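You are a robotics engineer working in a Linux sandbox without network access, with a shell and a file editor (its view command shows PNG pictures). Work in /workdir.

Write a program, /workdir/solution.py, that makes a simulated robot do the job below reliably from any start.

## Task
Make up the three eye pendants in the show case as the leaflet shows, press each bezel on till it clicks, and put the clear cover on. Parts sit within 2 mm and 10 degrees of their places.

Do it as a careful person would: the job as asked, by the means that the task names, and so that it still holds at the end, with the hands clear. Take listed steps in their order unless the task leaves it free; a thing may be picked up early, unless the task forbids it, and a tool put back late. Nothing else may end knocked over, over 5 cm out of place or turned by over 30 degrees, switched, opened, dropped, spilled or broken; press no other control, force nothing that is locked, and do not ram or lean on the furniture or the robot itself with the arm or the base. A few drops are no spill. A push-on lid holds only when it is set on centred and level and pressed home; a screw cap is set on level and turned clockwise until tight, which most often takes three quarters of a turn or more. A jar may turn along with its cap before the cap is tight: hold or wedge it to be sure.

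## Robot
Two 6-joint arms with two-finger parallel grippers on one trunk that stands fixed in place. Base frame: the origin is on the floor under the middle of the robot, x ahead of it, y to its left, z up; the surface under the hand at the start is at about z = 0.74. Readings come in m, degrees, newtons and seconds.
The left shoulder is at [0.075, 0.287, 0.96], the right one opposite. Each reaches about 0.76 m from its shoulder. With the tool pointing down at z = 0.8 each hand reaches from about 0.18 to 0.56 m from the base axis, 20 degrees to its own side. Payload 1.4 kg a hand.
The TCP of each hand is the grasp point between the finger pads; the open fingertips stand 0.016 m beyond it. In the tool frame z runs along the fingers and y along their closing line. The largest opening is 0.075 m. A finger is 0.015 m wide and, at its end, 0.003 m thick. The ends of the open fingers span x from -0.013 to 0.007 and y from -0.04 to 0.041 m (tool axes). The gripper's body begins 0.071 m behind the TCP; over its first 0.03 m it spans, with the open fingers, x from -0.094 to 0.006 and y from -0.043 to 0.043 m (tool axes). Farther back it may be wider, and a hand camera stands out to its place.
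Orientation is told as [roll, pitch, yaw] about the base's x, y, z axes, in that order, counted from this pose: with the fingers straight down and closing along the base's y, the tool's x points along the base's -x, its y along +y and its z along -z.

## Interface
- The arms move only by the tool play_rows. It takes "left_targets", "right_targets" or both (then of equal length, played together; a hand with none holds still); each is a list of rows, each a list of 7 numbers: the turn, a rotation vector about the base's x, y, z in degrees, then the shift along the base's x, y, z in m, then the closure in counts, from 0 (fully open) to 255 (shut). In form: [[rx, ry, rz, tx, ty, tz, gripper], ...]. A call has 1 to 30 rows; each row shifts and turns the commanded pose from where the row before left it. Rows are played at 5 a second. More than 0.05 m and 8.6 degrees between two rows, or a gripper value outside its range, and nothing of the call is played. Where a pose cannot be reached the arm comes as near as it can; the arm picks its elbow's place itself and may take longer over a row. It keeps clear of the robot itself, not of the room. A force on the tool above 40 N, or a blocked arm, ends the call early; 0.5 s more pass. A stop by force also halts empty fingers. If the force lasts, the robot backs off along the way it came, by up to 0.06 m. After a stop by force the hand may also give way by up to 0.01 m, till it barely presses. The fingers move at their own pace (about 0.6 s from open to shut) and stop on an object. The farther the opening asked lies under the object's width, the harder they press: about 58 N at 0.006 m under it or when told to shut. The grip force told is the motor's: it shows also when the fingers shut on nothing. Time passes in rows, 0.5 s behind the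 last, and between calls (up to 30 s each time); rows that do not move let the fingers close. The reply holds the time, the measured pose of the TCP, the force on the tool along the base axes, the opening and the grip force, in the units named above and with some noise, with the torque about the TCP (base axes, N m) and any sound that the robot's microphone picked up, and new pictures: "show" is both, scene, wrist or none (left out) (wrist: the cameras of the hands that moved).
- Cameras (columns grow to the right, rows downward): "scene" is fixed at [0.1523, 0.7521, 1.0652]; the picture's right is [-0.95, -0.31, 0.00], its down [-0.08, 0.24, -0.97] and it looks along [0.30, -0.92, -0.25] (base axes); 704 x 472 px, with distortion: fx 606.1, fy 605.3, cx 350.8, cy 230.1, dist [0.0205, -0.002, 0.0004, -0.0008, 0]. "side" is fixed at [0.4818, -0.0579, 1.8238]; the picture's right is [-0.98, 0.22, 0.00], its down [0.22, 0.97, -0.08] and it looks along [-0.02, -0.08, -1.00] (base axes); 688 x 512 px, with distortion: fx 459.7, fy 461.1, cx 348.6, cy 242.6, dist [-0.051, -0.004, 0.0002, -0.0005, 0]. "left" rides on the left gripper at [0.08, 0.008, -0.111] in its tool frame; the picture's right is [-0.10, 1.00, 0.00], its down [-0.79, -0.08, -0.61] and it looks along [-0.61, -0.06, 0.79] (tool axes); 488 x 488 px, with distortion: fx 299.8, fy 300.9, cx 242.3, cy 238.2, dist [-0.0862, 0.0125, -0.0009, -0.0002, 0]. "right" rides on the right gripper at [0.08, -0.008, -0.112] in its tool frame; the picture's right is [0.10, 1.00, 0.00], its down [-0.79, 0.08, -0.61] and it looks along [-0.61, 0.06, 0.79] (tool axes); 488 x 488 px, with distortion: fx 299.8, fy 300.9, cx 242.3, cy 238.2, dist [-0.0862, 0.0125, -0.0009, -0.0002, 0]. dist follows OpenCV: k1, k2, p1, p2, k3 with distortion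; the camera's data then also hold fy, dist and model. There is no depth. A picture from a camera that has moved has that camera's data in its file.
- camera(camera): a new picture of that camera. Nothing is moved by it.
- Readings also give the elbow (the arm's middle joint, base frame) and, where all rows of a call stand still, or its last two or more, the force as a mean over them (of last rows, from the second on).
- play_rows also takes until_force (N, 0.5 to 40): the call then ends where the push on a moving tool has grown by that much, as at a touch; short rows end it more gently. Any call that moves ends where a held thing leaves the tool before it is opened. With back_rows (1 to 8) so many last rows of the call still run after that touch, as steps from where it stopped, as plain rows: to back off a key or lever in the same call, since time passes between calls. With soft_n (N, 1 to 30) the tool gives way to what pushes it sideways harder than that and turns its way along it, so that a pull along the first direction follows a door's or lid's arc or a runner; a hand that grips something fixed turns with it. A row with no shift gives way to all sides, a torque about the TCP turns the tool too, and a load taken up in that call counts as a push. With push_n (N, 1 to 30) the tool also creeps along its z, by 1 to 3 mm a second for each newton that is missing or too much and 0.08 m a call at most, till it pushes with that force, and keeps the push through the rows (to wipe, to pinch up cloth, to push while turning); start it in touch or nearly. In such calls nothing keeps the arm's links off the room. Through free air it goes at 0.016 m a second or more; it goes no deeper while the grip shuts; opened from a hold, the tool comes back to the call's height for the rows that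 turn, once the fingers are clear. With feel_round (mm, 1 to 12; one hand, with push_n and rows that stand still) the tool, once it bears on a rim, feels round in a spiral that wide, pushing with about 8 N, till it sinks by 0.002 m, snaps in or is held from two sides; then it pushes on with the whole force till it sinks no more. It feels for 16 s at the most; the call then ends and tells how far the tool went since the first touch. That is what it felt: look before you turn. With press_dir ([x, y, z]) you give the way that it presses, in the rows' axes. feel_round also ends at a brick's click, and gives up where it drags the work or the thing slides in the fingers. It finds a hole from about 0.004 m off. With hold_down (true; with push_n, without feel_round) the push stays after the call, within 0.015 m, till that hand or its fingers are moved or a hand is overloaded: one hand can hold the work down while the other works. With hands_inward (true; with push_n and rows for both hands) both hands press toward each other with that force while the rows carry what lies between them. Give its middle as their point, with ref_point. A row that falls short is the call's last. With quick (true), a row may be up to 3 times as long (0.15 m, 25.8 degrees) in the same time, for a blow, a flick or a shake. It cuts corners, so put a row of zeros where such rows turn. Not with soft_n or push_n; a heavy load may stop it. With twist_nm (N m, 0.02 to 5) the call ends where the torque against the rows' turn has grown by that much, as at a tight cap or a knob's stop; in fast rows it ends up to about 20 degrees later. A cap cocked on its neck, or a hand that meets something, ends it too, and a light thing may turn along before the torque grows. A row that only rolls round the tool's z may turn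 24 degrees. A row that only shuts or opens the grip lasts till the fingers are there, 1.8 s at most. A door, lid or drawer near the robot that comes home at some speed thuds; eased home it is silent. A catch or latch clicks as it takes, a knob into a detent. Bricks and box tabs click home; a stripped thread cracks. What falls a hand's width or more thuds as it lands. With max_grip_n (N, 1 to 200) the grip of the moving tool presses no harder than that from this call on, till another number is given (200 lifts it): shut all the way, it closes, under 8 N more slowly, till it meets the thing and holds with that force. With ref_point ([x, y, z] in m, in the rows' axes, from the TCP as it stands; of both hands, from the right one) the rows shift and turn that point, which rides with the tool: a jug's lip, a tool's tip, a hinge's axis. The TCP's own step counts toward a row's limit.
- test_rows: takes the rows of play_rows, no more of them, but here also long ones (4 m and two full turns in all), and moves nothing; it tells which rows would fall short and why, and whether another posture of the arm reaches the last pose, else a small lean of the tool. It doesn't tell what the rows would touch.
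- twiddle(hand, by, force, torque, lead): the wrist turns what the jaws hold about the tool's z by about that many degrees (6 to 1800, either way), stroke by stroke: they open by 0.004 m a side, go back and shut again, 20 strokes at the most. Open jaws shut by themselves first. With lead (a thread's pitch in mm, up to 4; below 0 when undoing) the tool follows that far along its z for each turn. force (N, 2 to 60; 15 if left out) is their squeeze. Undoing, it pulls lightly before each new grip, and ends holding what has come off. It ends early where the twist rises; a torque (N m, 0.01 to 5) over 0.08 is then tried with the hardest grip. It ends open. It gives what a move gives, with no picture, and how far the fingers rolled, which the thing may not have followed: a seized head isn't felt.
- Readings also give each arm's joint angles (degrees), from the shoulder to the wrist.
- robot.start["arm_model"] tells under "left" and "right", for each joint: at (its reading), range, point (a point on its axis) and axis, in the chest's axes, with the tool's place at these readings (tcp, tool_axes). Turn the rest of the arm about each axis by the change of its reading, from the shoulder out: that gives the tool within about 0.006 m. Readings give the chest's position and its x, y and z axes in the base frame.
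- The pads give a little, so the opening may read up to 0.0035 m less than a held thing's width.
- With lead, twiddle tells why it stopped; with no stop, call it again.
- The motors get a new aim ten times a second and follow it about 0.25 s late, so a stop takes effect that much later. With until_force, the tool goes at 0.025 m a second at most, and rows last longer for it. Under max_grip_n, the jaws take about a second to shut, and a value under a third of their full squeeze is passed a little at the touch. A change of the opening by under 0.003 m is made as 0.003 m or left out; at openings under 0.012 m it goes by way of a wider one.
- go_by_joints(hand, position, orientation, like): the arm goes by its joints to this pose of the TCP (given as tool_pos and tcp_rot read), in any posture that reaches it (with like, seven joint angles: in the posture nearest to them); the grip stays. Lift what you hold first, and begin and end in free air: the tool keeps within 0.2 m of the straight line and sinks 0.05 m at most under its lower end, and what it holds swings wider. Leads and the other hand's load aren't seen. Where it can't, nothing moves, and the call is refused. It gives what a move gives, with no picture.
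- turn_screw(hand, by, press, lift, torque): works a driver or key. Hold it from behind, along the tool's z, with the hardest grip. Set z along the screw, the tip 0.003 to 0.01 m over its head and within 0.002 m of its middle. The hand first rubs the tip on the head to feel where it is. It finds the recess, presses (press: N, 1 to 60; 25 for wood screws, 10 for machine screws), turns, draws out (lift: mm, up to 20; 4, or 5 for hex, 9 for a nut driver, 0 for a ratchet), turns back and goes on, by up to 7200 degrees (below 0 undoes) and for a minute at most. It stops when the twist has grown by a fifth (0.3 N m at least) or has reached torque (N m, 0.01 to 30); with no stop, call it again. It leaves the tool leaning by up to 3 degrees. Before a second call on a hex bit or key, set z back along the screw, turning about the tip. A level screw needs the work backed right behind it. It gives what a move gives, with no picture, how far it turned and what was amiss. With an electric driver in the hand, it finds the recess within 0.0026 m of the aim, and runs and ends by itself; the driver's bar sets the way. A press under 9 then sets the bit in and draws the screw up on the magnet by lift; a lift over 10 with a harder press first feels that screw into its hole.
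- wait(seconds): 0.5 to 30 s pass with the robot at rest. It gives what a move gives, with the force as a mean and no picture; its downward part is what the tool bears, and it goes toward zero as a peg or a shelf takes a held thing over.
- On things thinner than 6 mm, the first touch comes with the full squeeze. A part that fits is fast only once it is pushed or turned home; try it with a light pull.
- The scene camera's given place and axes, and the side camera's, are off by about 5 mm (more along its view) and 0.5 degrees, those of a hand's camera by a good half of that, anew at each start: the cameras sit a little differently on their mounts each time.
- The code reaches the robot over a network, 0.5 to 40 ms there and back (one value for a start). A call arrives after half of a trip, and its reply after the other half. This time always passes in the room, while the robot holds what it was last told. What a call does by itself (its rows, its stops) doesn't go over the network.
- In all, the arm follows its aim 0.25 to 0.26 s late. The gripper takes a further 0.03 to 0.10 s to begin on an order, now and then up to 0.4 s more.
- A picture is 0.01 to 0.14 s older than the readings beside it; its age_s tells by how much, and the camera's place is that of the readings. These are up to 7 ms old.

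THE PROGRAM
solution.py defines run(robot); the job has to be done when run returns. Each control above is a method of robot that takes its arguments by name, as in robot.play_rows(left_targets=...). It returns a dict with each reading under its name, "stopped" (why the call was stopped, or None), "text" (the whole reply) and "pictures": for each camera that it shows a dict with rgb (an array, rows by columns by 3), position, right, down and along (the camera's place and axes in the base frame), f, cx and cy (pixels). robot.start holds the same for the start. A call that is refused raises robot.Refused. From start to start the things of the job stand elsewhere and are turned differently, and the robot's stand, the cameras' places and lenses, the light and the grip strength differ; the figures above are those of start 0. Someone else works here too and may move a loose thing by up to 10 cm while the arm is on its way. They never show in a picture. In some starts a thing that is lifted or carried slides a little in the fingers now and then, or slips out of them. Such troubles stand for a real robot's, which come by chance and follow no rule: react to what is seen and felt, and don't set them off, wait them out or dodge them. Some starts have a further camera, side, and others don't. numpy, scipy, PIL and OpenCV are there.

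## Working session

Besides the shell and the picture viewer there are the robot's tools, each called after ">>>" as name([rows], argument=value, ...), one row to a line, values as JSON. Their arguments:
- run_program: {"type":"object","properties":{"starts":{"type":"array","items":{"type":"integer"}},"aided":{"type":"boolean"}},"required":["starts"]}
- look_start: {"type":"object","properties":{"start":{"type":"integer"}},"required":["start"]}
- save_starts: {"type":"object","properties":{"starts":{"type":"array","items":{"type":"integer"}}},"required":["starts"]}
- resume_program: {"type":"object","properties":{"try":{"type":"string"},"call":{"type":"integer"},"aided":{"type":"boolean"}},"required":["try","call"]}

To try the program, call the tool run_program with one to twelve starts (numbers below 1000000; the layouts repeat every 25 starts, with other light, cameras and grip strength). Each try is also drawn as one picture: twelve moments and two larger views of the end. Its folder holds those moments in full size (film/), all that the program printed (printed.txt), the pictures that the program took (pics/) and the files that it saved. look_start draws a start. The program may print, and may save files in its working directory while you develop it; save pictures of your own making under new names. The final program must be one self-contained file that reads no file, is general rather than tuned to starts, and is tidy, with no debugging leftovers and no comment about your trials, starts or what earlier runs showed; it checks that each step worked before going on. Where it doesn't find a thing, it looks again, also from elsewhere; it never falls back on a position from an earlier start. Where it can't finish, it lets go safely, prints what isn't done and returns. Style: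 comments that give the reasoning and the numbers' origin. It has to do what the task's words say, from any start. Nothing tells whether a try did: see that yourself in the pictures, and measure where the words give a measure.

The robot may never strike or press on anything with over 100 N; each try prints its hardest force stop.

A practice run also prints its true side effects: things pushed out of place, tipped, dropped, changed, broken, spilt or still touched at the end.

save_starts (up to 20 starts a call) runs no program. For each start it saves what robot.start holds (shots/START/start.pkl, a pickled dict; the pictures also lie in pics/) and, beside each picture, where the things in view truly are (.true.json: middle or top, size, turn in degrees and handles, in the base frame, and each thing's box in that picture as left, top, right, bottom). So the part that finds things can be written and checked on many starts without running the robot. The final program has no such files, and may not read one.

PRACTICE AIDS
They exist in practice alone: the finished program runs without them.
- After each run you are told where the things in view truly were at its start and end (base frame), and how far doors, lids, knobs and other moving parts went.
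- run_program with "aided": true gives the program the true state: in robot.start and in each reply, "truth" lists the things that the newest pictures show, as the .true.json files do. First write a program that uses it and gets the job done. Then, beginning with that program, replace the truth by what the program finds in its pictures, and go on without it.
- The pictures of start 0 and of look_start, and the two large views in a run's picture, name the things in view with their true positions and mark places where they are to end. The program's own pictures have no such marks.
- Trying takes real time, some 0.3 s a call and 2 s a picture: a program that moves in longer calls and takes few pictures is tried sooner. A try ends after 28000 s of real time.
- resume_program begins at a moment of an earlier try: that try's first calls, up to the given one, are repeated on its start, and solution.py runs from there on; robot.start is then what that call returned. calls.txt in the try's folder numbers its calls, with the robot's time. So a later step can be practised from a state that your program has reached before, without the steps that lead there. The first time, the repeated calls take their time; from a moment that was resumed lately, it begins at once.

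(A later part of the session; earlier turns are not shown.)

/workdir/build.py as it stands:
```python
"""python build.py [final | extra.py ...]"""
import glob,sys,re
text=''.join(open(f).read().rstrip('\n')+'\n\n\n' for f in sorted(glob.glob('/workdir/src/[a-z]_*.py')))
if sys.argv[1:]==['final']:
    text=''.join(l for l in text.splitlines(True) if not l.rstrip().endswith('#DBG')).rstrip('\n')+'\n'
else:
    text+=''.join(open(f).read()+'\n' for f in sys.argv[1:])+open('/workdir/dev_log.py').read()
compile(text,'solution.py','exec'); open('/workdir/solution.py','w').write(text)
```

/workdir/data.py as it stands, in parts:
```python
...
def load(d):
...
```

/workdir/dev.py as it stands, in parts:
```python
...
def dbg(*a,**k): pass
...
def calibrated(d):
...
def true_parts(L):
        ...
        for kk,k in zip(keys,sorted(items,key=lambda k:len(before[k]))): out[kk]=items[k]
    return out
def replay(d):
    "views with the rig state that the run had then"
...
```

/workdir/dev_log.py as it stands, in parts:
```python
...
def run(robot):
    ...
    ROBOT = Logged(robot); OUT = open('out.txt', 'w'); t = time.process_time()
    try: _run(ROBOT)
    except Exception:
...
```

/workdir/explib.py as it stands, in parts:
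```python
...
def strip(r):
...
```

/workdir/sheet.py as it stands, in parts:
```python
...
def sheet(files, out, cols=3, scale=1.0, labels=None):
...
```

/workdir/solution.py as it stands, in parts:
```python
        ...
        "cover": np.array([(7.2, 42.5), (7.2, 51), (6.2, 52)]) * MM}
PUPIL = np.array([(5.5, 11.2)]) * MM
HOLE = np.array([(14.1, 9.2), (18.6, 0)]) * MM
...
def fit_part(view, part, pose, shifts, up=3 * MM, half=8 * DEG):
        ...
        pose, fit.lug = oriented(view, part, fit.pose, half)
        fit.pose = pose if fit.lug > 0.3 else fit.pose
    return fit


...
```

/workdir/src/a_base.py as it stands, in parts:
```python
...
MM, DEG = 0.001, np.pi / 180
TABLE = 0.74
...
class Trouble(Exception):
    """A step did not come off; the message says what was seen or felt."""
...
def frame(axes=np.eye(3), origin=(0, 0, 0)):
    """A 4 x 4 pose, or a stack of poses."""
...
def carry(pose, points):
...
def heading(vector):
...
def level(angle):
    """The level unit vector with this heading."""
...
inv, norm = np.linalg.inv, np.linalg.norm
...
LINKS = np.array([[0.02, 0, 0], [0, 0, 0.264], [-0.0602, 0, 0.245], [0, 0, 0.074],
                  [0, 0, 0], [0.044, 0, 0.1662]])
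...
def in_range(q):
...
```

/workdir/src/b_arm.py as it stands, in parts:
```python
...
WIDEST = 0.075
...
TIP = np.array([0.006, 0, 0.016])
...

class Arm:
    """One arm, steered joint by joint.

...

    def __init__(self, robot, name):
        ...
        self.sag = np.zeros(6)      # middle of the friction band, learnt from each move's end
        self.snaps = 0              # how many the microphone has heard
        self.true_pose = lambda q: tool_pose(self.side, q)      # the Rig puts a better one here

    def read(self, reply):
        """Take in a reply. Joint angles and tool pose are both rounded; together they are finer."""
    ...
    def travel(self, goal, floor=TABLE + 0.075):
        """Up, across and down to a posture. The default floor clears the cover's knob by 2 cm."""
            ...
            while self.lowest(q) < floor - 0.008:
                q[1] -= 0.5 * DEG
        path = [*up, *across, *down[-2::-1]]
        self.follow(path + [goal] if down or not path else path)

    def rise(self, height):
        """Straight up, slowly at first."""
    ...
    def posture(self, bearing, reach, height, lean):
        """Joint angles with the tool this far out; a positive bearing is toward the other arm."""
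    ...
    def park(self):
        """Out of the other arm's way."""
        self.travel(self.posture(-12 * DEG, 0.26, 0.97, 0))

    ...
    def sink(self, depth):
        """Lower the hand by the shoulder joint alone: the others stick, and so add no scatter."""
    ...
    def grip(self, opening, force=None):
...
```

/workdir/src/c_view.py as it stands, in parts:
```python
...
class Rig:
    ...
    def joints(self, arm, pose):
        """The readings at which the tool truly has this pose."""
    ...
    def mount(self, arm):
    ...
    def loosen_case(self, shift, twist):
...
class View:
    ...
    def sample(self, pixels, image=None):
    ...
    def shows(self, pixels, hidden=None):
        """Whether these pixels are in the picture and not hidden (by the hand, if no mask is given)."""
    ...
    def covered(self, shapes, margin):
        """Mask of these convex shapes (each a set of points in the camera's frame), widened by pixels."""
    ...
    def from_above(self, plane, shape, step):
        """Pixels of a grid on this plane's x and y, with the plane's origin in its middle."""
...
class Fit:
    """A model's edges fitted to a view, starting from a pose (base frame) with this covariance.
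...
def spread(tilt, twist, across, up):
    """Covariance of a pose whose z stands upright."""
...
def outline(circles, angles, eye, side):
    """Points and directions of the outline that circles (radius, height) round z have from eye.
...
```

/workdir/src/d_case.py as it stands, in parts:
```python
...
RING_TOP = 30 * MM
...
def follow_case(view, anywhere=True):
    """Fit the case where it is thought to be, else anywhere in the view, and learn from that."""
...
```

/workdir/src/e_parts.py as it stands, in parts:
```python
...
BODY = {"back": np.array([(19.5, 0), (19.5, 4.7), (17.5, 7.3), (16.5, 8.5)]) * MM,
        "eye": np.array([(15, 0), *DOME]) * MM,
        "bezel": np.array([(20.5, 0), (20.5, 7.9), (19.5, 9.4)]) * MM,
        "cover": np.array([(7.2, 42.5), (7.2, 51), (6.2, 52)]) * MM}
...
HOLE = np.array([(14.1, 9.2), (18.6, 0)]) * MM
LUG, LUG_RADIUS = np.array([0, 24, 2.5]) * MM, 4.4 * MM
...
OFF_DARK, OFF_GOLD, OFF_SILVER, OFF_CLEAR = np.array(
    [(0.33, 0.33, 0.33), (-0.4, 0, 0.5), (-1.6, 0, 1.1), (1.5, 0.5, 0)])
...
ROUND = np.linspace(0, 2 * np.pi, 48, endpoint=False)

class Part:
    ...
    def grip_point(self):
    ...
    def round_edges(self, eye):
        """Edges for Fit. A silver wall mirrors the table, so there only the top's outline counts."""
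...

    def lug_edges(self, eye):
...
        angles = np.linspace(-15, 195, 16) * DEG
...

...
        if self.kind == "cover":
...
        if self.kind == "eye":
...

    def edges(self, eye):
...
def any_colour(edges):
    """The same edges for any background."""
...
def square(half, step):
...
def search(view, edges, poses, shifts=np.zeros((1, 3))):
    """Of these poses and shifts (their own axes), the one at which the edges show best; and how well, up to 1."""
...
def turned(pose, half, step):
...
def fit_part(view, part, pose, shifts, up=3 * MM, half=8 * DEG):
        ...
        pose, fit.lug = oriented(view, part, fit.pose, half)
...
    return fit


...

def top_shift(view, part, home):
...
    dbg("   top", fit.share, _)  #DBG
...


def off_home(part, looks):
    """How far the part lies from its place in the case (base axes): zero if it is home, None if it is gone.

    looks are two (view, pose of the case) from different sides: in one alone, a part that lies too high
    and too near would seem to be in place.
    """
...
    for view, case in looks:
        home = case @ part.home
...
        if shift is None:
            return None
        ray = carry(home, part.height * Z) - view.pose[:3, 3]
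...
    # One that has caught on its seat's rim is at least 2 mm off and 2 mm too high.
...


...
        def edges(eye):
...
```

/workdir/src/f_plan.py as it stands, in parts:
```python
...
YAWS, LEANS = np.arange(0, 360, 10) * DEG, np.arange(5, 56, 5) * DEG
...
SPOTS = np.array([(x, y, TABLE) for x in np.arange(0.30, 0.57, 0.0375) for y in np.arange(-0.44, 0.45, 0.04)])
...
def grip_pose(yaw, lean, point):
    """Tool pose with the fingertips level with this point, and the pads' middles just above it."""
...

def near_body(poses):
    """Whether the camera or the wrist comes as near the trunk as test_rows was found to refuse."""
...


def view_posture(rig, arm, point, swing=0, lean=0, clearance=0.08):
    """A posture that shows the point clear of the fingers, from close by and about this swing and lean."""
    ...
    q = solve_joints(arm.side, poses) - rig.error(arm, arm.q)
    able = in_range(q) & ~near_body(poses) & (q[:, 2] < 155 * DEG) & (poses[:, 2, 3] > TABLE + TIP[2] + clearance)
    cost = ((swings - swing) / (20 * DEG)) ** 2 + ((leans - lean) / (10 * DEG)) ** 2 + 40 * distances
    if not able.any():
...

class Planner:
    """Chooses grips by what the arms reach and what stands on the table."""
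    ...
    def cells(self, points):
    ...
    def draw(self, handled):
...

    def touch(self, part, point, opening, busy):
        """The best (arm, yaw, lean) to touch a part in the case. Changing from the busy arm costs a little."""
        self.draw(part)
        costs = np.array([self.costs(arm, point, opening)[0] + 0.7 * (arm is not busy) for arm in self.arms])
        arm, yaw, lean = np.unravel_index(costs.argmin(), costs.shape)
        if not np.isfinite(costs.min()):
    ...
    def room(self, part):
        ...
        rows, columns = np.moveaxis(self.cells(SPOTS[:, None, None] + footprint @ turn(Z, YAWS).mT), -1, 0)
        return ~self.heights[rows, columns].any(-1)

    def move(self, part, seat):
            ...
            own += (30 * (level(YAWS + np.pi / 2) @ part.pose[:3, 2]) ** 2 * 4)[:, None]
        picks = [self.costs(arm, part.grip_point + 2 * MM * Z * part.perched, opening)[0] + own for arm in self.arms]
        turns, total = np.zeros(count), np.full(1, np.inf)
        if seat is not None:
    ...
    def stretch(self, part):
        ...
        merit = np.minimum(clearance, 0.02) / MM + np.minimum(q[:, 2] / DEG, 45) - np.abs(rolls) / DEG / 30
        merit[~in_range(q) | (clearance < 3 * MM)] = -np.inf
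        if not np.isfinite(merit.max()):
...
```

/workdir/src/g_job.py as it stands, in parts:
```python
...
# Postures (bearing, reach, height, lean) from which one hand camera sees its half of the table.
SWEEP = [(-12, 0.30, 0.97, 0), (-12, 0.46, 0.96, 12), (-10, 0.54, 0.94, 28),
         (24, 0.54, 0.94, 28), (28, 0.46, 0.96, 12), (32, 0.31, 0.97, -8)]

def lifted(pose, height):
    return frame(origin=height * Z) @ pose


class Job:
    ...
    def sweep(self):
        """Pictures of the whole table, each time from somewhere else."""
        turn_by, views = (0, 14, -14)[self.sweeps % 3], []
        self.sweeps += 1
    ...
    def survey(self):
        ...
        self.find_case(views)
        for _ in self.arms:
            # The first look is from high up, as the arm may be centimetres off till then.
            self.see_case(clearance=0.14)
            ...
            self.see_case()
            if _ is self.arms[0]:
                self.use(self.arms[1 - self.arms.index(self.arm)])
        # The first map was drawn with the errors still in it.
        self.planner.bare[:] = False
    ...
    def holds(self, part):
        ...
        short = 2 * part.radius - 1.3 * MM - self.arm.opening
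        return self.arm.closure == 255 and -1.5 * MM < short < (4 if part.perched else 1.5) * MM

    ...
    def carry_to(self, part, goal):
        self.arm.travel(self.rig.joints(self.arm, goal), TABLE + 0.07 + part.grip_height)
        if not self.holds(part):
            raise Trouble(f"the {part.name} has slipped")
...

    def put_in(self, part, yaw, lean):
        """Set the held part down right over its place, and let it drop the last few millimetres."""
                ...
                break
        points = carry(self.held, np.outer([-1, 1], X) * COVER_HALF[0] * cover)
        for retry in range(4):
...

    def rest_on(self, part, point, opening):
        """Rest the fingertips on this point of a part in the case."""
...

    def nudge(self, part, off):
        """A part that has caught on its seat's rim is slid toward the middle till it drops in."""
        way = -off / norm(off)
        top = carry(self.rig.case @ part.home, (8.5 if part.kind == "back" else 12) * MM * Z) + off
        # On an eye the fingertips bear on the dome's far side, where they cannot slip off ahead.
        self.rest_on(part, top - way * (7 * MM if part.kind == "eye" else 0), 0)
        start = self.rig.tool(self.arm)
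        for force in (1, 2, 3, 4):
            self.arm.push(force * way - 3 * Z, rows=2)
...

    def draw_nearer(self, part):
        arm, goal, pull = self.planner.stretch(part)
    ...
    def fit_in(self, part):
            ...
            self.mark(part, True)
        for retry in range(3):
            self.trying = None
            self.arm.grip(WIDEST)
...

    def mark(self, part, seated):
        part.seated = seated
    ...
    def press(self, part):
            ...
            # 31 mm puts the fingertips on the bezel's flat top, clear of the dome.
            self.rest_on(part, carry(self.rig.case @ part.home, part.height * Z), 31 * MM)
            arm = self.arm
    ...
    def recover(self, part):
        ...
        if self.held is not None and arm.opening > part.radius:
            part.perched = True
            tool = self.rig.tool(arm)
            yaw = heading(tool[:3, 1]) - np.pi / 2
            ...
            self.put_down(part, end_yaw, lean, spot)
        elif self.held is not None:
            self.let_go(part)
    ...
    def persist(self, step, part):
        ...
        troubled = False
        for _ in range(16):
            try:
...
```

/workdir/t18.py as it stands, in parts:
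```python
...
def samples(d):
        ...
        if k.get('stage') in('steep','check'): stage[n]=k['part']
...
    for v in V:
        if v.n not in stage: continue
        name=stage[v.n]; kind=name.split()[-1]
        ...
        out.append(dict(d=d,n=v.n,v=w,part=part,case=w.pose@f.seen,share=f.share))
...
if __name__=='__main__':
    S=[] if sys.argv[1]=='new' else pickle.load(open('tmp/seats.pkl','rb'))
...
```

View /workdir/tmp/s.png

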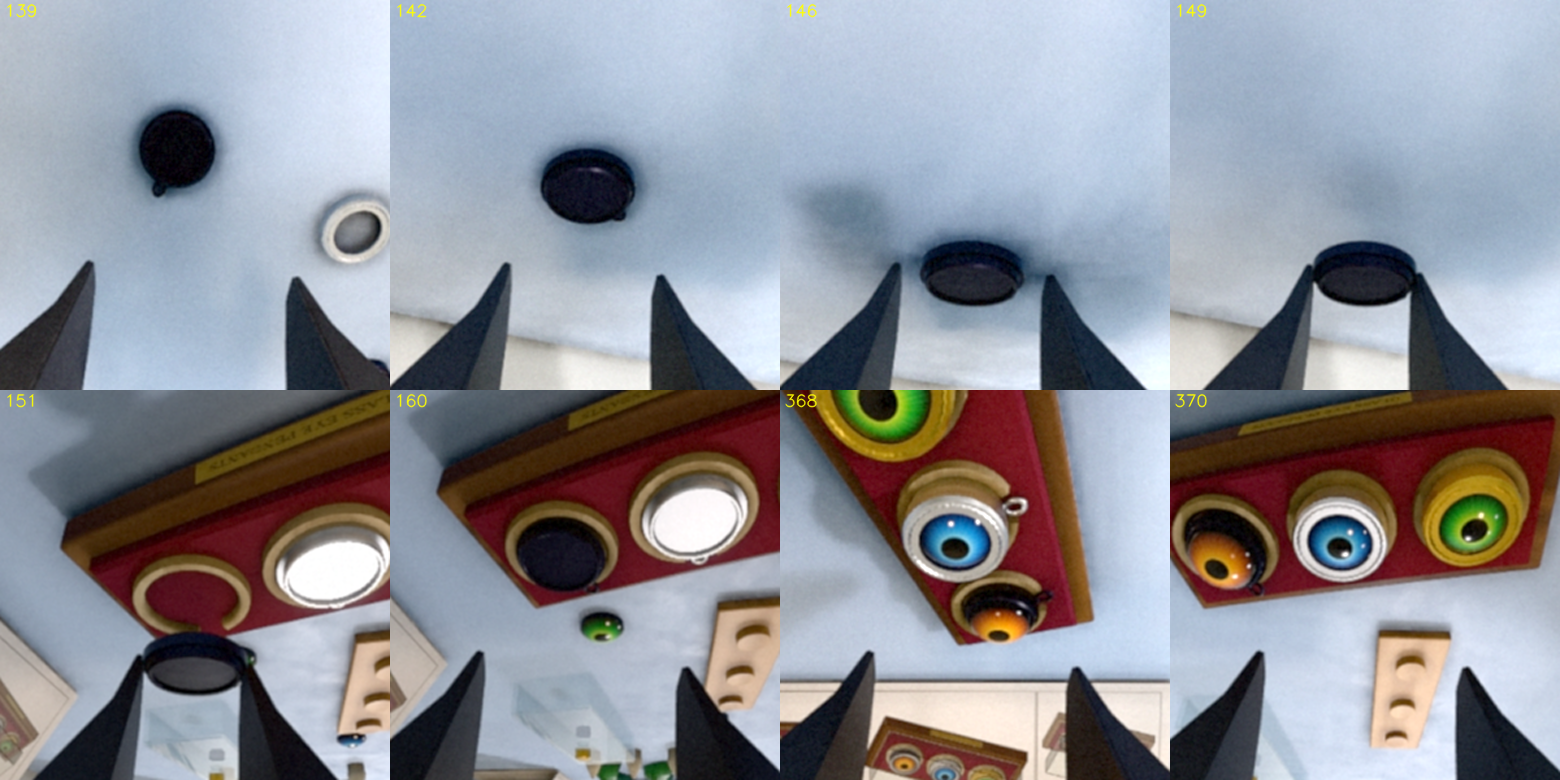

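```bash
cd /workdir; python - <<'E'
s=open('src/e_parts.py').read()
s=s.replace("PUPIL = np.array([(5.5, 11.2)]) * MM","PUPIL = np.array([(5.5, 12.1)]) * MM")
s=s.replace('''        angles = np.linspace(-15, 195, 16) * DEG
        return LUG + LUG_RADIUS * level(angles), level(angles + np.pi / 2), self.off
''','''        """A point that the back itself hides gets no weight."""
        angles = np.linspace(-15, 195, 16) * DEG
        points = LUG + LUG_RADIUS * level(angles)
        shown = np.all([norm((points + (eye - points) * (height - LUG[2]) / (eye[2] - LUG[2]))[:, :2], axis=1)
                        > radius + 1.5 * MM for radius, height in BODY["back"][1:]], axis=0)
        return points, level(angles + np.pi / 2), np.outer(shown + 1e-6, self.off)

    def top_edges(self, eye):
        """The crisp edges on top: an eye's pupil, a bezel's face or the cover's knob."""
        if self.kind == "cover":
            return self.round_edges(eye)
        if self.kind == "eye":
            return *outline(PUPIL, ROUND, eye, 1), np.tile(OFF_DARK, (len(ROUND), 1))
        points = np.vstack([level(ROUND) * radius + height * Z for radius, height in (BODY["bezel"][-1], HOLE[0])])
        return points, np.tile(level(ROUND + np.pi / 2), (2, 1)), 0 * points
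''')
s=s.replace("fit.pose = pose if fit.lug > 0.3 else fit.pose","fit.pose = pose if fit.lug > 0.4 else fit.pose")
i=s.index('def top_shift')
s=s[:i]+'''def top_shift(view, part, home):
    """How far the part's top is seen from its place, or None if it is not there."""
    pose, _ = search(view, part.top_edges, [home], square(10 * MM, 0.7 * MM))
    fit = Fit(view, part.top_edges, pose, spread(1e-3, 1e-3, 3 * MM, 0.01 * MM), (2, 1.5))
    dbg("   top", fit.share, _)  #DBG
    return (fit.pose - home)[:3, 3] if fit.share > 0.35 else None


def off_home(part, looks):
    """How far the part lies from its place in the case (base axes): zero if it is home, None if it is gone.

    looks are two (view, pose of the case) from different sides: in one alone, a part that lies too high
    and too near would seem to be in place.
    """
    system, shifts = [], []
    for view, case in looks:
        home = case @ part.home
        shift = (overhang if part.kind == "back" else top_shift)(view, part, home)
        if shift is None:
            return None
        ray = carry(home, part.height * Z) - view.pose[:3, 3]
        system.append(np.c_[np.eye(2), -ray[:2] / ray[2]])
        shifts.append(shift[:2])
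    off = np.linalg.lstsq(np.vstack([*system, 0.1 * Z]), np.r_[np.ravel(shifts), 0], rcond=None)[0]
    # One that has caught on its seat's rim is at least 2 mm off and 2 mm too high.
    size = norm(shifts, axis=1).mean() if part.kind == "back" else 0.8 * (norm(off[:2]) + abs(off[2]))
    dbg("   off", size * 1e3, off * 1e3, np.ravel(shifts) * 1e3, np.array(system)[..., 2].ravel())  #DBG
    return off * [1, 1, 0] * (size > 2.1 * MM)


def askew(part, looks):
    """How far a back's lug is turned from the gap in its ring, by the look that shows it best."""
    def found(view, case):
        def edges(eye):
            points, lines, colours = part.lug_edges(eye)
            return points, lines, np.outer(colours.any(1) * norm(colours, axis=1) / norm(part.off), ON_RED[part.colour])
        pose, clear = search(view, edges, turned(case @ part.home, 30 * DEG, DEG))
        return clear, heading((inv(case) @ pose)[:3, 0])
    return [found(*look) for look in looks]
'''
s=s.replace("ROUND = np.linspace(0, 2","ON_RED = {'gold': (0.3, -1, 0), 'silver': (0.3, -1, 0), 'black': (1, 0, 0)}\nROUND = np.linspace(0, 2")
open('src/e_parts.py','w').write(s)
s=open('t18.py').read()
s=s.replace("    for v in V:\n","    pn=sorted(L['num'])\n    pair={n:(pn[pn.index(n)-1] if 'runs/01' not in d or int(d[5:8])>18 else n-2) for n in stage if n in pn}\n    for n,m in pair.items(): stage.setdefault(m,stage[n])\n    for v in V:\n")
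s=s.replace("    return out\n","    by={s['n']:s for s in out}\n    return [dict(by[n],looks=[(by[k]['v'],by[k]['case']) for k in(m,n)]) for n,m in pair.items() if n in by and m in by]\n")
open('t18.py','w').write(s)
E
cat > t20.py <<'E'
import dev
from dev import *
LOG=[]
dev.dbg=lambda *a,**k: LOG.append(' '.join(str(np.round(x,1) if not isinstance(x,str) and x is not None else x) for x in a).strip())
S=[s for s in pickle.load(open('tmp/seats.pkl','rb')) if s['part'].kind in sys.argv[1:]]
S.sort(key=lambda s:-s['part'].tilt)
for s in S:
    p=s['part']; LOG.clear()
    o=off_home(p,s['looks']); bad=(p.tilt>2)!=(o is None or o.any())
    if bad or p.tilt>2 or 'all' in sys.argv: print('BAD' if bad else '',s['d'][5:8]+s['d'][14:],s['n'],p.name,p.tilt,(p.e*1e3).round(1),*[l[:40] for l in LOG],*(['lug %.0f'%p.dyaw,[(round(float(c),1),round(a/DEG)) for c,a in askew(p,s['looks'])]] if p.kind=='back' else []))
E
python t18.py new runs/01[45]_* runs/019_*; python t20.py back eye bezel all | sed -E 's/ +/ /g'
```

```text
Counter({('gold back', False): 7, ('silver bezel', False): 7, ('silver back', False): 5, ('green eye', False): 4, ('gold bezel', False): 4, ('black back', False): 3, ('blue eye', False): 3, ('gold back', True): 2, ('blue eye', True): 2, ('black back', True): 2, ('green eye', True): 1, ('orange eye', True): 1, ('silver bezel', True): 1, ('orange eye', False): 1})
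 01423 35 gold back 9 [ 4. -0.9 2.8] off 5.4 [ 1.3 -4.9 2.7] [ 3.7 -4.9 2.7 lug -5 [(0.6, -10), (0.5, 25)]
 01423 149 blue eye 8 [-4.2 0.4 2. ] top 1.0 1.0 top 1.0 1.0 off 4.2 [0.8 4. 1.2] [1.5 4.5 1.5 4.2] 
 01423 134 blue eye 7 [-3.2 1.3 2. ] top 0.8 1.0 top 1.0 1.0 off 2.9 [0.8 2. 1.5] [2.8 2.8 1.7 2.3] 
 01548 37 gold back 7 [-2.9 0.7 2.8] off 4.1 [0.1 3.2 2.5] [2.6 3.7 1.1 3.5] lug -5 [(0.5, -27), (0.5, 4)]
 01548 97 black back 7 [-2.5 -0.2 2.8] off 3.9 [0.6 3.4 2.1] [2.1 3.5 1.3 3.6] lug -4 [(0.6, 4), (0.6, 5)]
 01548 133 green eye 7 [0.3 2.9 2. ] top 1.0 1.0 top 1.0 1.0 off 3.1 [2.3 0.7 1.5] [3.4 1.3 3. 1.1] 
BAD 01912 160 black back 5 [-0.3 0.1 1.8] off 2.0 [-0.4 0.4 1.9] [1.1 0.1 0.8 2. lug 11 [(0.8, 4), (0.5, -21)]
BAD 01912 308 orange eye 5 [-0.8 1.3 2. ] top 1.0 1.0 top 1.0 1.0 off 1.7 [ 0.6 -0.2 1.5] [ 0.9 -1.6 2.2
 01912 504 silver bezel 5 [3.5 0.3 1.8] top 0.5 0.8 top 0.8 0.9 off 4.8 [2.8 1. 3.1] [ 5.1 -0. 3.2 3
 01419 35 gold back 0 [ 0.7 0.2 -0.2] off 0.5 [0.2 0.2 0.6] [0. 0.5 0.4 0.2] lug -2 [(1.0, -3), (1.0, -3)]
 01419 57 silver back 0 [-0.5 0.4 -0.2] off 0.4 [-0.3 0.2 0.3] [-0.3 0.5 -0.2 lug 1 [(1.0, 0), (1.0, 1)]
 01423 49 gold back 0 [ 0.1 0.4 -0.2] off 0.7 [ 0.9 0.5 -0.4] [0.6 0.3 0.7 0. lug -4 [(0.8, -1), (0.9, -2)]
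 01423 69 silver back 0 [-0.8 -0.4 -0.2] off 0.9 [0. 0.1 1.3] [1.1 0. 0.7 0.3] lug 1 [(1.0, 1), (1.0, 1)]
 01423 90 black back 0 [-1. -0.3 -0.2] off 0.7 [-0.1 0. 1.3] [0.9 0.2 0.5 0. lug 3 [(0.9, 4), (0.9, 4)]
 01423 110 green eye 0 [0.1 0.9 0. ] top 1.0 1.0 top 1.0 1.0 off 0.9 [ 0.9 0.5 -0.1] [0.8 0.5 0.8 0.
 01423 164 blue eye 0 [ 0.7 -0.1 0. ] top 1.0 1.0 top 1.0 1.0 off 0.9 [ 0.1 -1. -0. ] [ 0.1 -1. 0.1
 01523 34 gold back 0 [-0. 0.4 -0.2] off 1.0 [ 0.3 -0. 1. ] [1.2 0.1 0.8 0. lug -6 [(0.7, -3), (0.7, -5)]
 01548 51 gold back 0 [ 1.1 0.3 -0.2] off 0.4 [0.2 0. 0.3] [0.4 0.1 0.3 0.1] lug -4 [(0.8, -4), (0.8, -4)]
 01548 75 silver back 0 [ 0. 0.5 -0.2] off 0.9 [-0.1 0. 1.9] [ 1.2 -0.3 0.6 lug -2 [(1.0, -2), (1.0, -1)]
 01548 111 black back 0 [ 0.4 -0.5 -0.2] off 0.6 [ 0.8 0.3 -0.5] [0.5 0.3 0.6 0. lug -5 [(0.9, -6), (0.8, -6)]
 01548 149 green eye 0 [ 1. -0.2 0. ] top 1.0 1.0 top 1.0 1.0 off 0.8 [-0.6 -0.6 0.2] [-0.4 -0.5 -0.5
 01548 207 gold bezel 0 [0.1 0.9 0.8] top 0.6 0.8 top 0.6 0.7 off 1.3 [1.3 0.6 0.2] [1.5 1. 1.5 0.5] 
 01548 229 gold bezel 0 [ 0.1 0.9 -0.2] top 0.8 0.8 top 0.7 0.7 off 0.9 [ 0.6 -0.2 0.5] [ 1.1 -0. 0.7
 01912 82 gold back 0 [-0.2 0.4 -0.2] off 0.8 [-0.6 -0.6 1.6] [-0.1 -1. -0.2 lug 0 [(1.0, 1), (1.0, 0)]
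 01912 101 gold back 0 [-0.1 1.3 -0.2] off 0.8 [-0.3 -0.2 1.9] [ 0.7 -0.4 -0.3 lug -1 [(0.9, -1), (0.8, -1)]
 01912 136 silver back 0 [-0.8 0.7 -0.2] off 0.6 [-0.4 0.1 1.1] [ 0.3 0. -0.2 lug -3 [(1.0, -1), (1.0, -2)]
 01912 190 green eye 0 [0. 0.7 0. ] top 1.0 1.0 top 1.0 1.0 off 0.4 [ 0.4 0.3 -0. ] [0.4 0.3 0.3 0.
 01912 216 blue eye 0 [-1.6 0.2 0. ] top 1.0 1.0 top 1.0 1.0 off 0.5 [-0.6 -0.1 0. ] [-0.7 -0.1 -0.6
 01912 334 gold bezel 0 [1. 0.5 0.8] top 0.8 0.8 top 0.8 0.7 off 1.8 [ 0.9 -0.3 1.3] [ 1.6 -0.4 0.9
 01912 370 silver bezel 0 [-0.6 0.1 0.8] top 0.8 0.9 top 0.8 0.9 off 1.3 [ 0.1 -0.6 1. ] [ 0.9 -0.9 0.2
 01912 438 silver bezel 0 [-0.8 -0.9 0.8] top 0.8 0.9 top 0.7 0.9 off 1.2 [-0.3 -0.8 0.6] [-0.3 -1.2 0.3
 01912 551 silver bezel 0 [1.6 0.7 0.8] top 0.8 0.9 top 0.8 0.9 off 1.5 [0.6 0.4 1.2] [1.6 0. 0.8 1.3] 
 01912 598 silver bezel 0 [ 0.4 -0.1 0.8] top 0.8 0.9 top 0.8 1.0 off 1.4 [ 0.7 -0.2 1. ] [ 1.5 -0.4 0.8
 01912 656 silver bezel 0 [ 0.4 -0.1 0.8] top 0.8 0.9 top 0.8 1.0 off 1.4 [ 0.4 -0.4 1.2] [ 1.3 -0.8 0.5
 01912 711 silver bezel 0 [-0.6 0.1 0.8] top 0.6 0.9 top 0.8 1.0 off 2.0 [-0.2 -1. 1.4] [ 0.9 -1.3 -0.1
 0199 92 gold back 0 [ 0.4 0.2 -0.2] off 0.6 [-0.6 0.3 0.2] [-0.3 0.4 -0.7 lug -1 [(0.9, -1), (0.9, 0)]
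 0199 118 silver back 0 [ 0.1 -0.5 -0.2] off 0.6 [ 0.2 -0.3 1.4] [ 0.9 -0.3 -0. lug -1 [(1.0, -1), (1.0, 0)]
 0199 170 black back 0 [-0.7 -0. -0.2] off 1.2 [-0.6 -0.9 -1. ] [-0.3 -0.6 -1.5 lug 0 [(0.8, -1), (0.5, 0)]
 0199 207 green eye 0 [ 0.3 -0.4 0. ] top 0.9 0.9 top 1.0 1.0 off 0.7 [-0.3 -0.4 0.4] [-0.3 -0.6 -0.1
 0199 232 blue eye 0 [ 0.3 -0.1 0. ] top 0.9 0.9 top 1.0 1.0 off 0.4 [-0. -0.3 0.2] [-0.1 -0.4 0.1
 0199 261 orange eye 0 [-0.9 -0.6 0. ] top 0.9 0.9 top 1.0 1.0 off 0.7 [-0.3 -0.7 0.1] [-0.3 -0.7 -0.2
 0199 294 gold bezel 0 [ 0.3 -0.4 0.8] top 0.7 0.6 top 0.8 0.6 off 1.2 [ 0.3 -0. 1.2] [ 0.9 -0. 0.2
 0199 343 silver bezel 0 [-0.7 0.1 0.8] top 0.7 0.8 top 0.8 0.8 off 1.7 [-0.1 -0.4 1.7] [-0. -1.3 0.7
```

```bash
cd /workdir; cat > t23.py <<'E'
from dev import *
def wall_foot(view):
    step, size = 2 * MM, 200
    pixels = view.from_above(frame(origin=(0.45, -0.57, TABLE)), (size, size), step)
    colour, shown = np.log(np.maximum(view.sample(pixels), 0.01)), view.shows(pixels)
    light, blueness = colour.mean(-1), colour[..., 2] - colour[..., 0]
    shown = shown[:, :-12] & shown[:, 12:] & shown[:, 6:-6]
    a=np.minimum(light[:, :-12], light[:, 12:]) - light[:, 6:-6]; b=blueness[:, 12:] - blueness[:, :-12]
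    line = np.ma.median(np.ma.masked_where(~shown, a+b), 0).filled(0) * (shown.sum(0) > 30)
    return line.max(), -0.57 + (line.argmax() + 6 - size // 2) * step
for d in sorted(glob.glob('runs/012_*')):
    L,rig,arms,views=calibrated(d)
    print(d[-7:],[tuple(np.round(wall_foot(v),3).tolist()) for v in views[:12] if v.arm.name=='right'])
E
python t23.py
```

```text
start10 [(0.988, -0.502), (1.286, -0.502), (1.254, -0.5)]
start13 [(1.05, -0.504), (1.428, -0.504), (-0.0, -0.758)]
start14 [(1.05, -0.442), (1.56, -0.444), (-0.0, -0.758)]
start19 [(1.151, -0.658), (1.262, -0.658), (0.019, -0.42)]
start20 [(0.834, -0.56), (0.849, -0.56), (-0.0, -0.758)]
start22 [(0.981, -0.458), (1.167, -0.462), (1.54, -0.462)]
start27 [(1.392, -0.456), (1.86, -0.458), (2.164, -0.456)]
_start3 [(0.752, -0.502), (0.84, -0.5), (0.017, -0.578)]
start32 [(0.929, -0.508), (1.054, -0.51), (0.016, -0.576)]
start41 [(1.03, -0.61), (1.085, -0.608), (1.136, -0.606)]
```

```bash
cd /workdir; cat > ed.py <<'E'
"tiny edit helper"
class F:
    def __init__(s,name): s.p='/workdir/src/'+name; s.t=open(s.p).read()
    def rep(s,a,b):
        assert s.t.count(a)==1,(s.t.count(a),a[:80]); s.t=s.t.replace(a,b); return s
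    def between(s,a,b,new):
        "replace from the start of a up to (not incl.) b; b None = end"
        assert s.t.count(a)==1,(s.t.count(a),a[:80]); i=s.t.index(a); j=len(s.t) if b is None else s.t.index(b,i+1); s.t=s.t[:i]+new+s.t[j:]; return s
    def save(s): compile(s.t,s.p,'exec'); open(s.p,'w').write(s.t)
E
python - <<'E'
from ed import F
f=F('b_arm.py')
f.rep('''class Arm:
''','''def rightmost(poses):
    """The least y that the wrist, the gripper's body or the camera reaches, each taken as a ball."""
    middles, radii = np.array([-LINKS[5], (-0.044, 0, -0.1), (0.095, 0, -0.112)]), [0.07, 0.066, 0.035]
    return (poses[..., 1, :3] @ middles.T + poses[..., 1, 3:] - radii).min(-1)


class Arm:
''')
f.rep('''        self.snaps = 0 ''','''        self.limit = -0.39          # the hand's least y: a wall stands close by, till pictures tell more
        self.snaps = 0 ''')
f.rep('''                q[1] -= 0.5 * DEG
''','''                q[1] -= 0.5 * DEG
            while rightmost(self.true_pose(q)) < self.limit - 0.004:
                q[0] += 0.5 * DEG
''')
f.rep("self.posture(-12 * DEG, 0.26, 0.97, 0)","self.posture(0, 0.26, 0.97, 0)")
f.save()
f=F('f_plan.py')
f.between('def near_body','def view_posture','''def cramped(arm, poses):
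    """Whether the hand is too near the wall, or as near the trunk as test_rows refuses."""
    camera, wrist = [poses[..., 0, :3] @ point + poses[..., 0, 3] for point in ([0.09, 0, -0.111], -LINKS[5])]
    return (camera < 0.198) | (wrist < 0.205) | (rightmost(poses) < arm.limit)


def wall_foot(view):
    """How clearly the view shows the foot of a wall on the right, and its y.

    It is a dark line with the bluer table on the robot's side.
    """
    step, size, middle = 2 * MM, 200, -0.57
    pixels = view.from_above(frame(origin=(0.45, middle, TABLE)), (size, size), step)
    colour, shown = np.log(np.maximum(view.sample(pixels), 0.01)), view.shows(pixels)
    light, blueness, shown = colour.mean(-1), colour[..., 2] - colour[..., 0], shown[:, :-12] & shown[:, 12:]
    line = np.minimum(light[:, :-12], light[:, 12:]) - light[:, 6:-6] + blueness[:, 12:] - blueness[:, :-12]
    line = np.ma.median(np.ma.masked_where(~shown, line), 0).filled(0) * (shown.sum(0) > 30)
    return line.max(), middle + (line.argmax() + 6 - size // 2) * step


''')
f.rep("~near_body(poses) & (q","~cramped(arm, poses) & (q").rep("& ~near_body(poses)\n","& ~cramped(arm, poses)\n")
f.rep("merit[~in_range(q) | (clearance","merit[~in_range(q) | cramped(arm, poses) | (clearance")
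f.rep('''        return ~self.heights[rows, columns].any(-1)
''','''        return ~self.heights[rows, columns].any(-1) & (SPOTS[:, 1:2] > self.arms[1].limit + 0.1)
''')
f.rep('''    def touch(self, part, point, opening, busy):
        """The best (arm, yaw, lean) to touch a part in the case. Changing from the busy arm costs a little."""
        self.draw(part)
        costs = np.array([self.costs(arm, point, opening)[0] + 0.7 * (arm is not busy) for arm in self.arms])
''','''    def touch(self, part, point, opening, busy, own=0):
        """The best (arm, yaw, lean) to touch a part in the case. Changing from the busy arm costs a little."""
        self.draw(part)
        costs = np.array([self.costs(arm, point, opening)[0] + own + 0.7 * (arm is not busy) for arm in self.arms])
''')
f.save()
f=F('e_parts.py')
f.rep("ON_RED = {'gold': (0.3, -1, 0), 'silver': (0.3, -1, 0), 'black': (1, 0, 0)}\n","# The same from a back to the red pad.\nONTO_RED = {\"gold\": (0.3, -1, 0), \"silver\": (0.3, -1, 0), \"black\": (1, 0, 0)}\n")
f.rep('''    def lug_edges(self, eye):''','''    def lug_edges(self, eye, colour=None):''').rep("np.outer(shown + 1e-6, self.off)","np.outer(shown + 1e-6, colour or self.off)")
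f.between('def off_home',None,'''def off_home(part, looks):
    """How badly the part lies in the case (1 is the limit for one that is home) and its offset (base axes).

    looks are two (view, pose of the case) from different sides: in one alone, a part that lies too high
    and too near would seem to be in place. The offset is None if the part is not there at all.
    """
    system, shifts, askew = [], [], 0
    for view, case in looks:
        home = case @ part.home
        shift = (overhang if part.kind == "back" else top_shift)(view, part, home)
        if shift is None:
            return np.inf, None
        ray = carry(home, part.height * Z) - view.pose[:3, 3]
        system.append(np.c_[np.eye(2), -ray[:2] / ray[2]])
        shifts.append(shift[:2])
        if part.kind == "back":
            pose, clear = search(view, lambda eye: part.lug_edges(eye, ONTO_RED[part.colour]), turned(home, 30 * DEG, DEG))
            askew = max(askew, abs(heading((inv(home) @ pose)[:3, 0])) * (clear > 0.45))
    off = np.linalg.lstsq(np.vstack([*system, 0.1 * Z]), np.r_[np.ravel(shifts), 0], rcond=None)[0]
    size = norm(shifts, axis=1).mean() if part.kind == "back" else norm(off[:2]) + abs(off[2])
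    dbg("   off", size * 1e3, askew / DEG, off * 1e3, np.ravel(shifts) * 1e3, np.array(system)[..., 2].ravel())  #DBG
    # The limits lie between the sizes that parts show when they are home and when caught on their seat's rim.
    return max(size / ({"back": 1.7, "eye": 2.0}.get(part.kind, 3.5) * MM), askew / (7.5 * DEG)), off * [1, 1, 0]
''')
f.save()
f=F('g_job.py')
f.between("SWEEP = [","\n\ndef lifted",'''SWEEP = [(2, 0.30, 0.97, 0), (2, 0.46, 0.96, 12), (2, 0.54, 0.94, 28),
         (26, 0.54, 0.94, 28), (30, 0.46, 0.96, 12), (34, 0.31, 0.97, -8)]
''')
f.rep("(0, 14, -14)[self.sweeps % 3]","(0, 14, 7)[self.sweeps % 3]")
f.rep('''        for _ in self.arms:
''','''        for arm in (self.arm, *(arm for arm in self.arms if arm is not self.arm)):
            self.use(arm)
''')
f.rep('''            if _ is self.arms[0]:
                self.use(self.arms[1 - self.arms.index(self.arm)])
''','''        # Where no wall shows, there is room at least as far as the right camera sees the table.
        clear, wall = max(wall_foot(view) for view in views if view.arm.side < 0)
        for arm in self.arms:
            arm.limit = (wall if clear > 0.3 else -0.6) + 0.012
        dbg(" wall", clear, wall)  #DBG
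''')
f.between("    def rest_on(","    def nudge(",'''    def rest_on(self, part, point, opening, own=0):
        """Rest the fingertips on this point (in the case's frame) of a part in the case."""
        arm, yaw, lean = self.planner.touch(part, carry(self.rig.case, point), opening, self.arm, own)
        self.use(arm)
        self.trying = arm, carry(self.rig.case, point), yaw, lean
        arm.grip(opening)
        goal = self.hover(lambda case: grip_pose(yaw, lean, carry(case, point) + 2 * MM * level(yaw)), 0.035)
        arm.sink(self.aim(goal, 1.3 * MM, gap=12 * MM) + 4 * MM)
        dbg("   rests", self.miss(goal, TIP) * 1e3, arm.force, arm.name, yaw / DEG, lean / DEG)  #DBG

''')
f.rep('''        top = carry(self.rig.case @ part.home, (8.5 if part.kind == "back" else 12) * MM * Z) + off
        # On an eye the fingertips bear on the dome's far side, where they cannot slip off ahead.
        self.rest_on(part, top - way * (7 * MM if part.kind == "eye" else 0), 0)
''','''        # On an eye the fingertips bear on the dome's far side, where they cannot slip off ahead.
        beside = (off - way * (7 * MM if part.kind == "eye" else 0)) @ self.rig.case[:3, :3]
        self.rest_on(part, carry(part.home, part.height * Z) + beside, 31 * MM if part.kind == "bezel" else 0)
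''')
f.rep('''    def draw_nearer(''','''    def take_back(self, part, off):
        """Lift a back or bezel that lies badly out of its seat, and put it on the table for a fresh start."""
        part.pose = frame(origin=off) @ self.rig.case @ part.home
        own = self.planner.grip_costs(part, heading(part.pose[:3, 0])) + (level(YAWS + np.pi / 2) @ off / MM)[:, None] ** 2
        # At this opening the fingertips come to rest on the brass ring, and so do not grip it.
        self.rest_on(part, (*(inv(self.rig.case) @ part.pose)[:2, 3], RING_TOP), 46 * MM, own)
        self.arm.grip(0, 25)
        dbg("   took", self.arm.opening * 1e3)  #DBG
        if not 32 * MM < self.arm.opening < 42 * MM:
            raise Trouble(f"the jaws do not get hold of the {part.name} in the case")
        self.held = inv(self.rig.tool(self.arm)) @ part.pose
        self.mark(part, False)
        self.arm.rise(0.04)
        self.set_aside(part)

    def set_aside(self, part):
        """Put the held part down on the nearest free spot."""
        tool, part.perched = self.rig.tool(self.arm), True
        yaw = heading(tool[:3, 1]) - np.pi / 2
        lean = np.arctan2(tool[:3, 2] @ level(yaw), -tool[2, 2])
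        end_yaw, spot = self.planner.refuge(self.arm, part, lean, heading((tool @ self.held)[:3, 0]) - yaw)
        self.put_down(part, end_yaw, lean, spot)

    def draw_nearer(''')
f.between('''    def put_in(''','''        points = carry(self.held''','''    def hover(self, goal_for, height, part=None):
        """Go to this height over a goal in the case, and give the goal as a picture from there has it.

        goal_for gives the tool's pose for a pose of the case; part is the part in hand, if any.
        """
        arm, rig = self.arm, self.rig
        for _ in range(3):
            goal = goal_for(rig.case)
            self.carry_to(part, lifted(goal, height))
            view = self.look()
            if part:
                self.see_held(view, part)
            rig.loosen_case(MM, 0.3 * DEG)
            fit = follow_case(view)
            if not fit:
                self.case_known = False
                raise Trouble("the case is not where it was")
            before, goal = goal, goal_for(view.pose @ fit.seen)
            if norm((goal - before)[:3, 3]) < 0.015:
                return goal
        raise Trouble("the case does not stay in one place")

    def see_held(self, view, part):
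        """Make sure that the held part has not slid, and mask it in the view."""
        pose = self.rig.tool(self.arm) @ self.held
        still = Fit(view, any_colour(part.round_edges), pose, spread(DEG, 1e-3, 2 * MM, 0.2 * MM), (4, 2, 1.5))
        dbg("   still", still.share, (inv(pose) @ still.pose)[:3, 3] * 1e3, self.arm.opening * 1e3, part=part.name, pose=pose, stage="still")  #DBG
        if norm((still.pose - pose)[:3, 3]) > 3 * MM or still.share < 0.3:
            raise Trouble(f"the {part.name} has slid in the jaws")
        shape = part.shape(9 * MM if part.kind == "back" else 0)
        view.hand |= view.covered([carry(inv(self.rig.mount(self.arm)) @ self.held, shape)], 2)

    def put_in(self, part, yaw, lean):
        """Set the held part down right over its place, and let it drop the last few millimetres."""
        arm, cover = self.arm, part.kind == "cover"
        self.trying = arm, carry(self.rig.case, part.home[:3, 3]), yaw, lean
        goal = self.hover(lambda case: self.seat_pose(part, yaw, lean, case), 0.05 if cover else 0.035, part)
''')
f.rep('''        self.arm.travel(self.rig.joints(self.arm, goal), TABLE + 0.07 + part.grip_height)
        if not self.holds(part):''','''        """Travel there with the part in hand, or with empty fingers if it is None."""
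        self.arm.travel(self.rig.joints(self.arm, goal), TABLE + 0.075 + (part.grip_height if part else 0))
        if part and not self.holds(part):''')
f.rep("short < (4 if part.perched else 1.5) * MM","short < (5.5 if part.perched else 1.5) * MM")
f.between('''        for retry in range(3):
            self.trying = None''','''    def mark(''','''        for retry in range(5):
            self.trying = None
            self.arm.grip(WIDEST)
            badness, off = off_home(part, [self.see_case(carry(part.home, part.height * Z), swing=swing, lean=10 * DEG)
                                           for swing in (-50 * DEG, 50 * DEG)])
            dbg("  check", part.name, badness, None if off is None else off * 1e3, stage="check", part=part.name)  #DBG
            if badness < 1 + 0.1 * retry:
                return True
            if off is None or part.kind == "cover" or retry == 4:
                break
            if part.kind != "eye" and (retry == 2 or norm(off) < 1.5 * MM):
                self.take_back(part, off)
                return False
            self.nudge(part, off)
        self.mark(part, False)
        part.pose = self.rig.case @ part.home
        raise Trouble(f"the {part.name} has not dropped into its place")

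''')
f.rep("self.rest_on(part, carry(self.rig.case @ part.home, part.height * Z), 31 * MM)","self.rest_on(part, carry(part.home, part.height * Z), 31 * MM)")
f.between('''            part.perched = True
            tool = self.rig.tool(arm)''','''        elif self.held is not None:''','''            self.set_aside(part)
''')
f.rep("for _ in range(16):","for _ in range(10):")
f.save()
E
sed -i 's/^    try: _run(ROBOT)/    try: _run(ROBOT)/' dev_log.py; python build.py; cat > pm.py <<'E'
"pm.py dir ncall: planner height map logged at that call"
from dev import *
L=load(sys.argv[1]); ims=[]
for N in sys.argv[2:]:
    k=[k for n,a,k in L['notes'] if n==int(N) and 'heights' in k][0]; h=k['heights']
    r,c=Planner(None,None,None).cells(k['at'][:3,3]); im=cv2.applyColorMap(np.clip(h.astype(int)*5+40*(h>0),0,255).astype(np.uint8),cv2.COLORMAP_JET); im[r,c]=255
    ims.append(cv2.resize(cv2.getRectSubPix(im,(90,90),(int(c),int(r)))[::-1,::-1],None,fx=4,fy=4,interpolation=0))
sheet(ims,'tmp/s.png',4,1,sys.argv[2:])
E
grep -hE "plan" runs/019_start9/out.txt runs/019_start12/out.txt | sed -E 's/ +/ /g' | head -20 | tr '\n' ';'; python pm.py runs/019_start9 59 95 121 265
```

```text
59 plan 25.54 pick 25.26;95 plan 13.76 pick 13.27;121 plan 31.03 staged 29.41 pick 23.86 later 4.47;140 plan 22.7 pick 21.55;173 plan 12.86 pick 12.41;210 plan 11.21 pick 10.95;235 plan 0.28 pick 0.16;265 plan 24.25 pick 23.55;310 plan 17.51 pick 16.5;59 plan 24.79 pick 23.68;104 plan 5.51 pick 2.33;139 plan 4.79 pick 2.64;164 plan 0.96 pick 0.51;193 plan 1.06 pick 0.45;219 plan 2.1 pick 1.0;273 plan 4.74 pick 1.0;312 plan 17.04 pick 16.03;349 plan 10.27 pick 9.72;377 plan inf staged 5.43 pick 0.6 later 4.37;392 plan inf staged 5.56 pick 0.62 later 4.49;
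```

View /workdir/tmp/s.png

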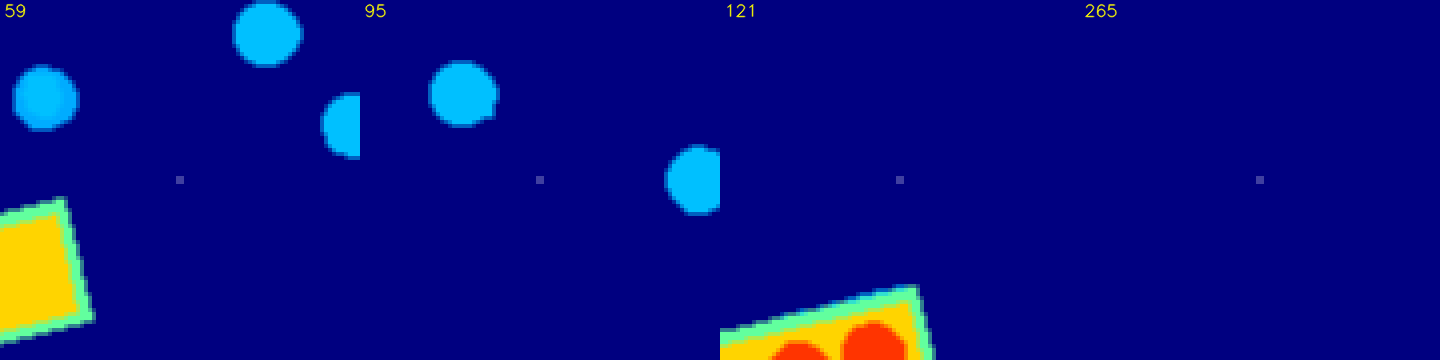

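```bash
cd /workdir; python - <<'E'
from ed import F
f=F('f_plan.py')
f.rep('''        picks = [self.costs(arm, part.grip_point + 2 * MM * Z * part.perched, opening)[0] + own for arm in self.arms]
''','''        height = max(part.grip_point[2] + 2 * MM, TABLE) if part.perched else TABLE + part.grip_height
        picks = [self.costs(arm, (*part.grip_point[:2], height), opening)[0] + own for arm in self.arms]
''').save()
E
python build.py
```

```text
(no output)
```

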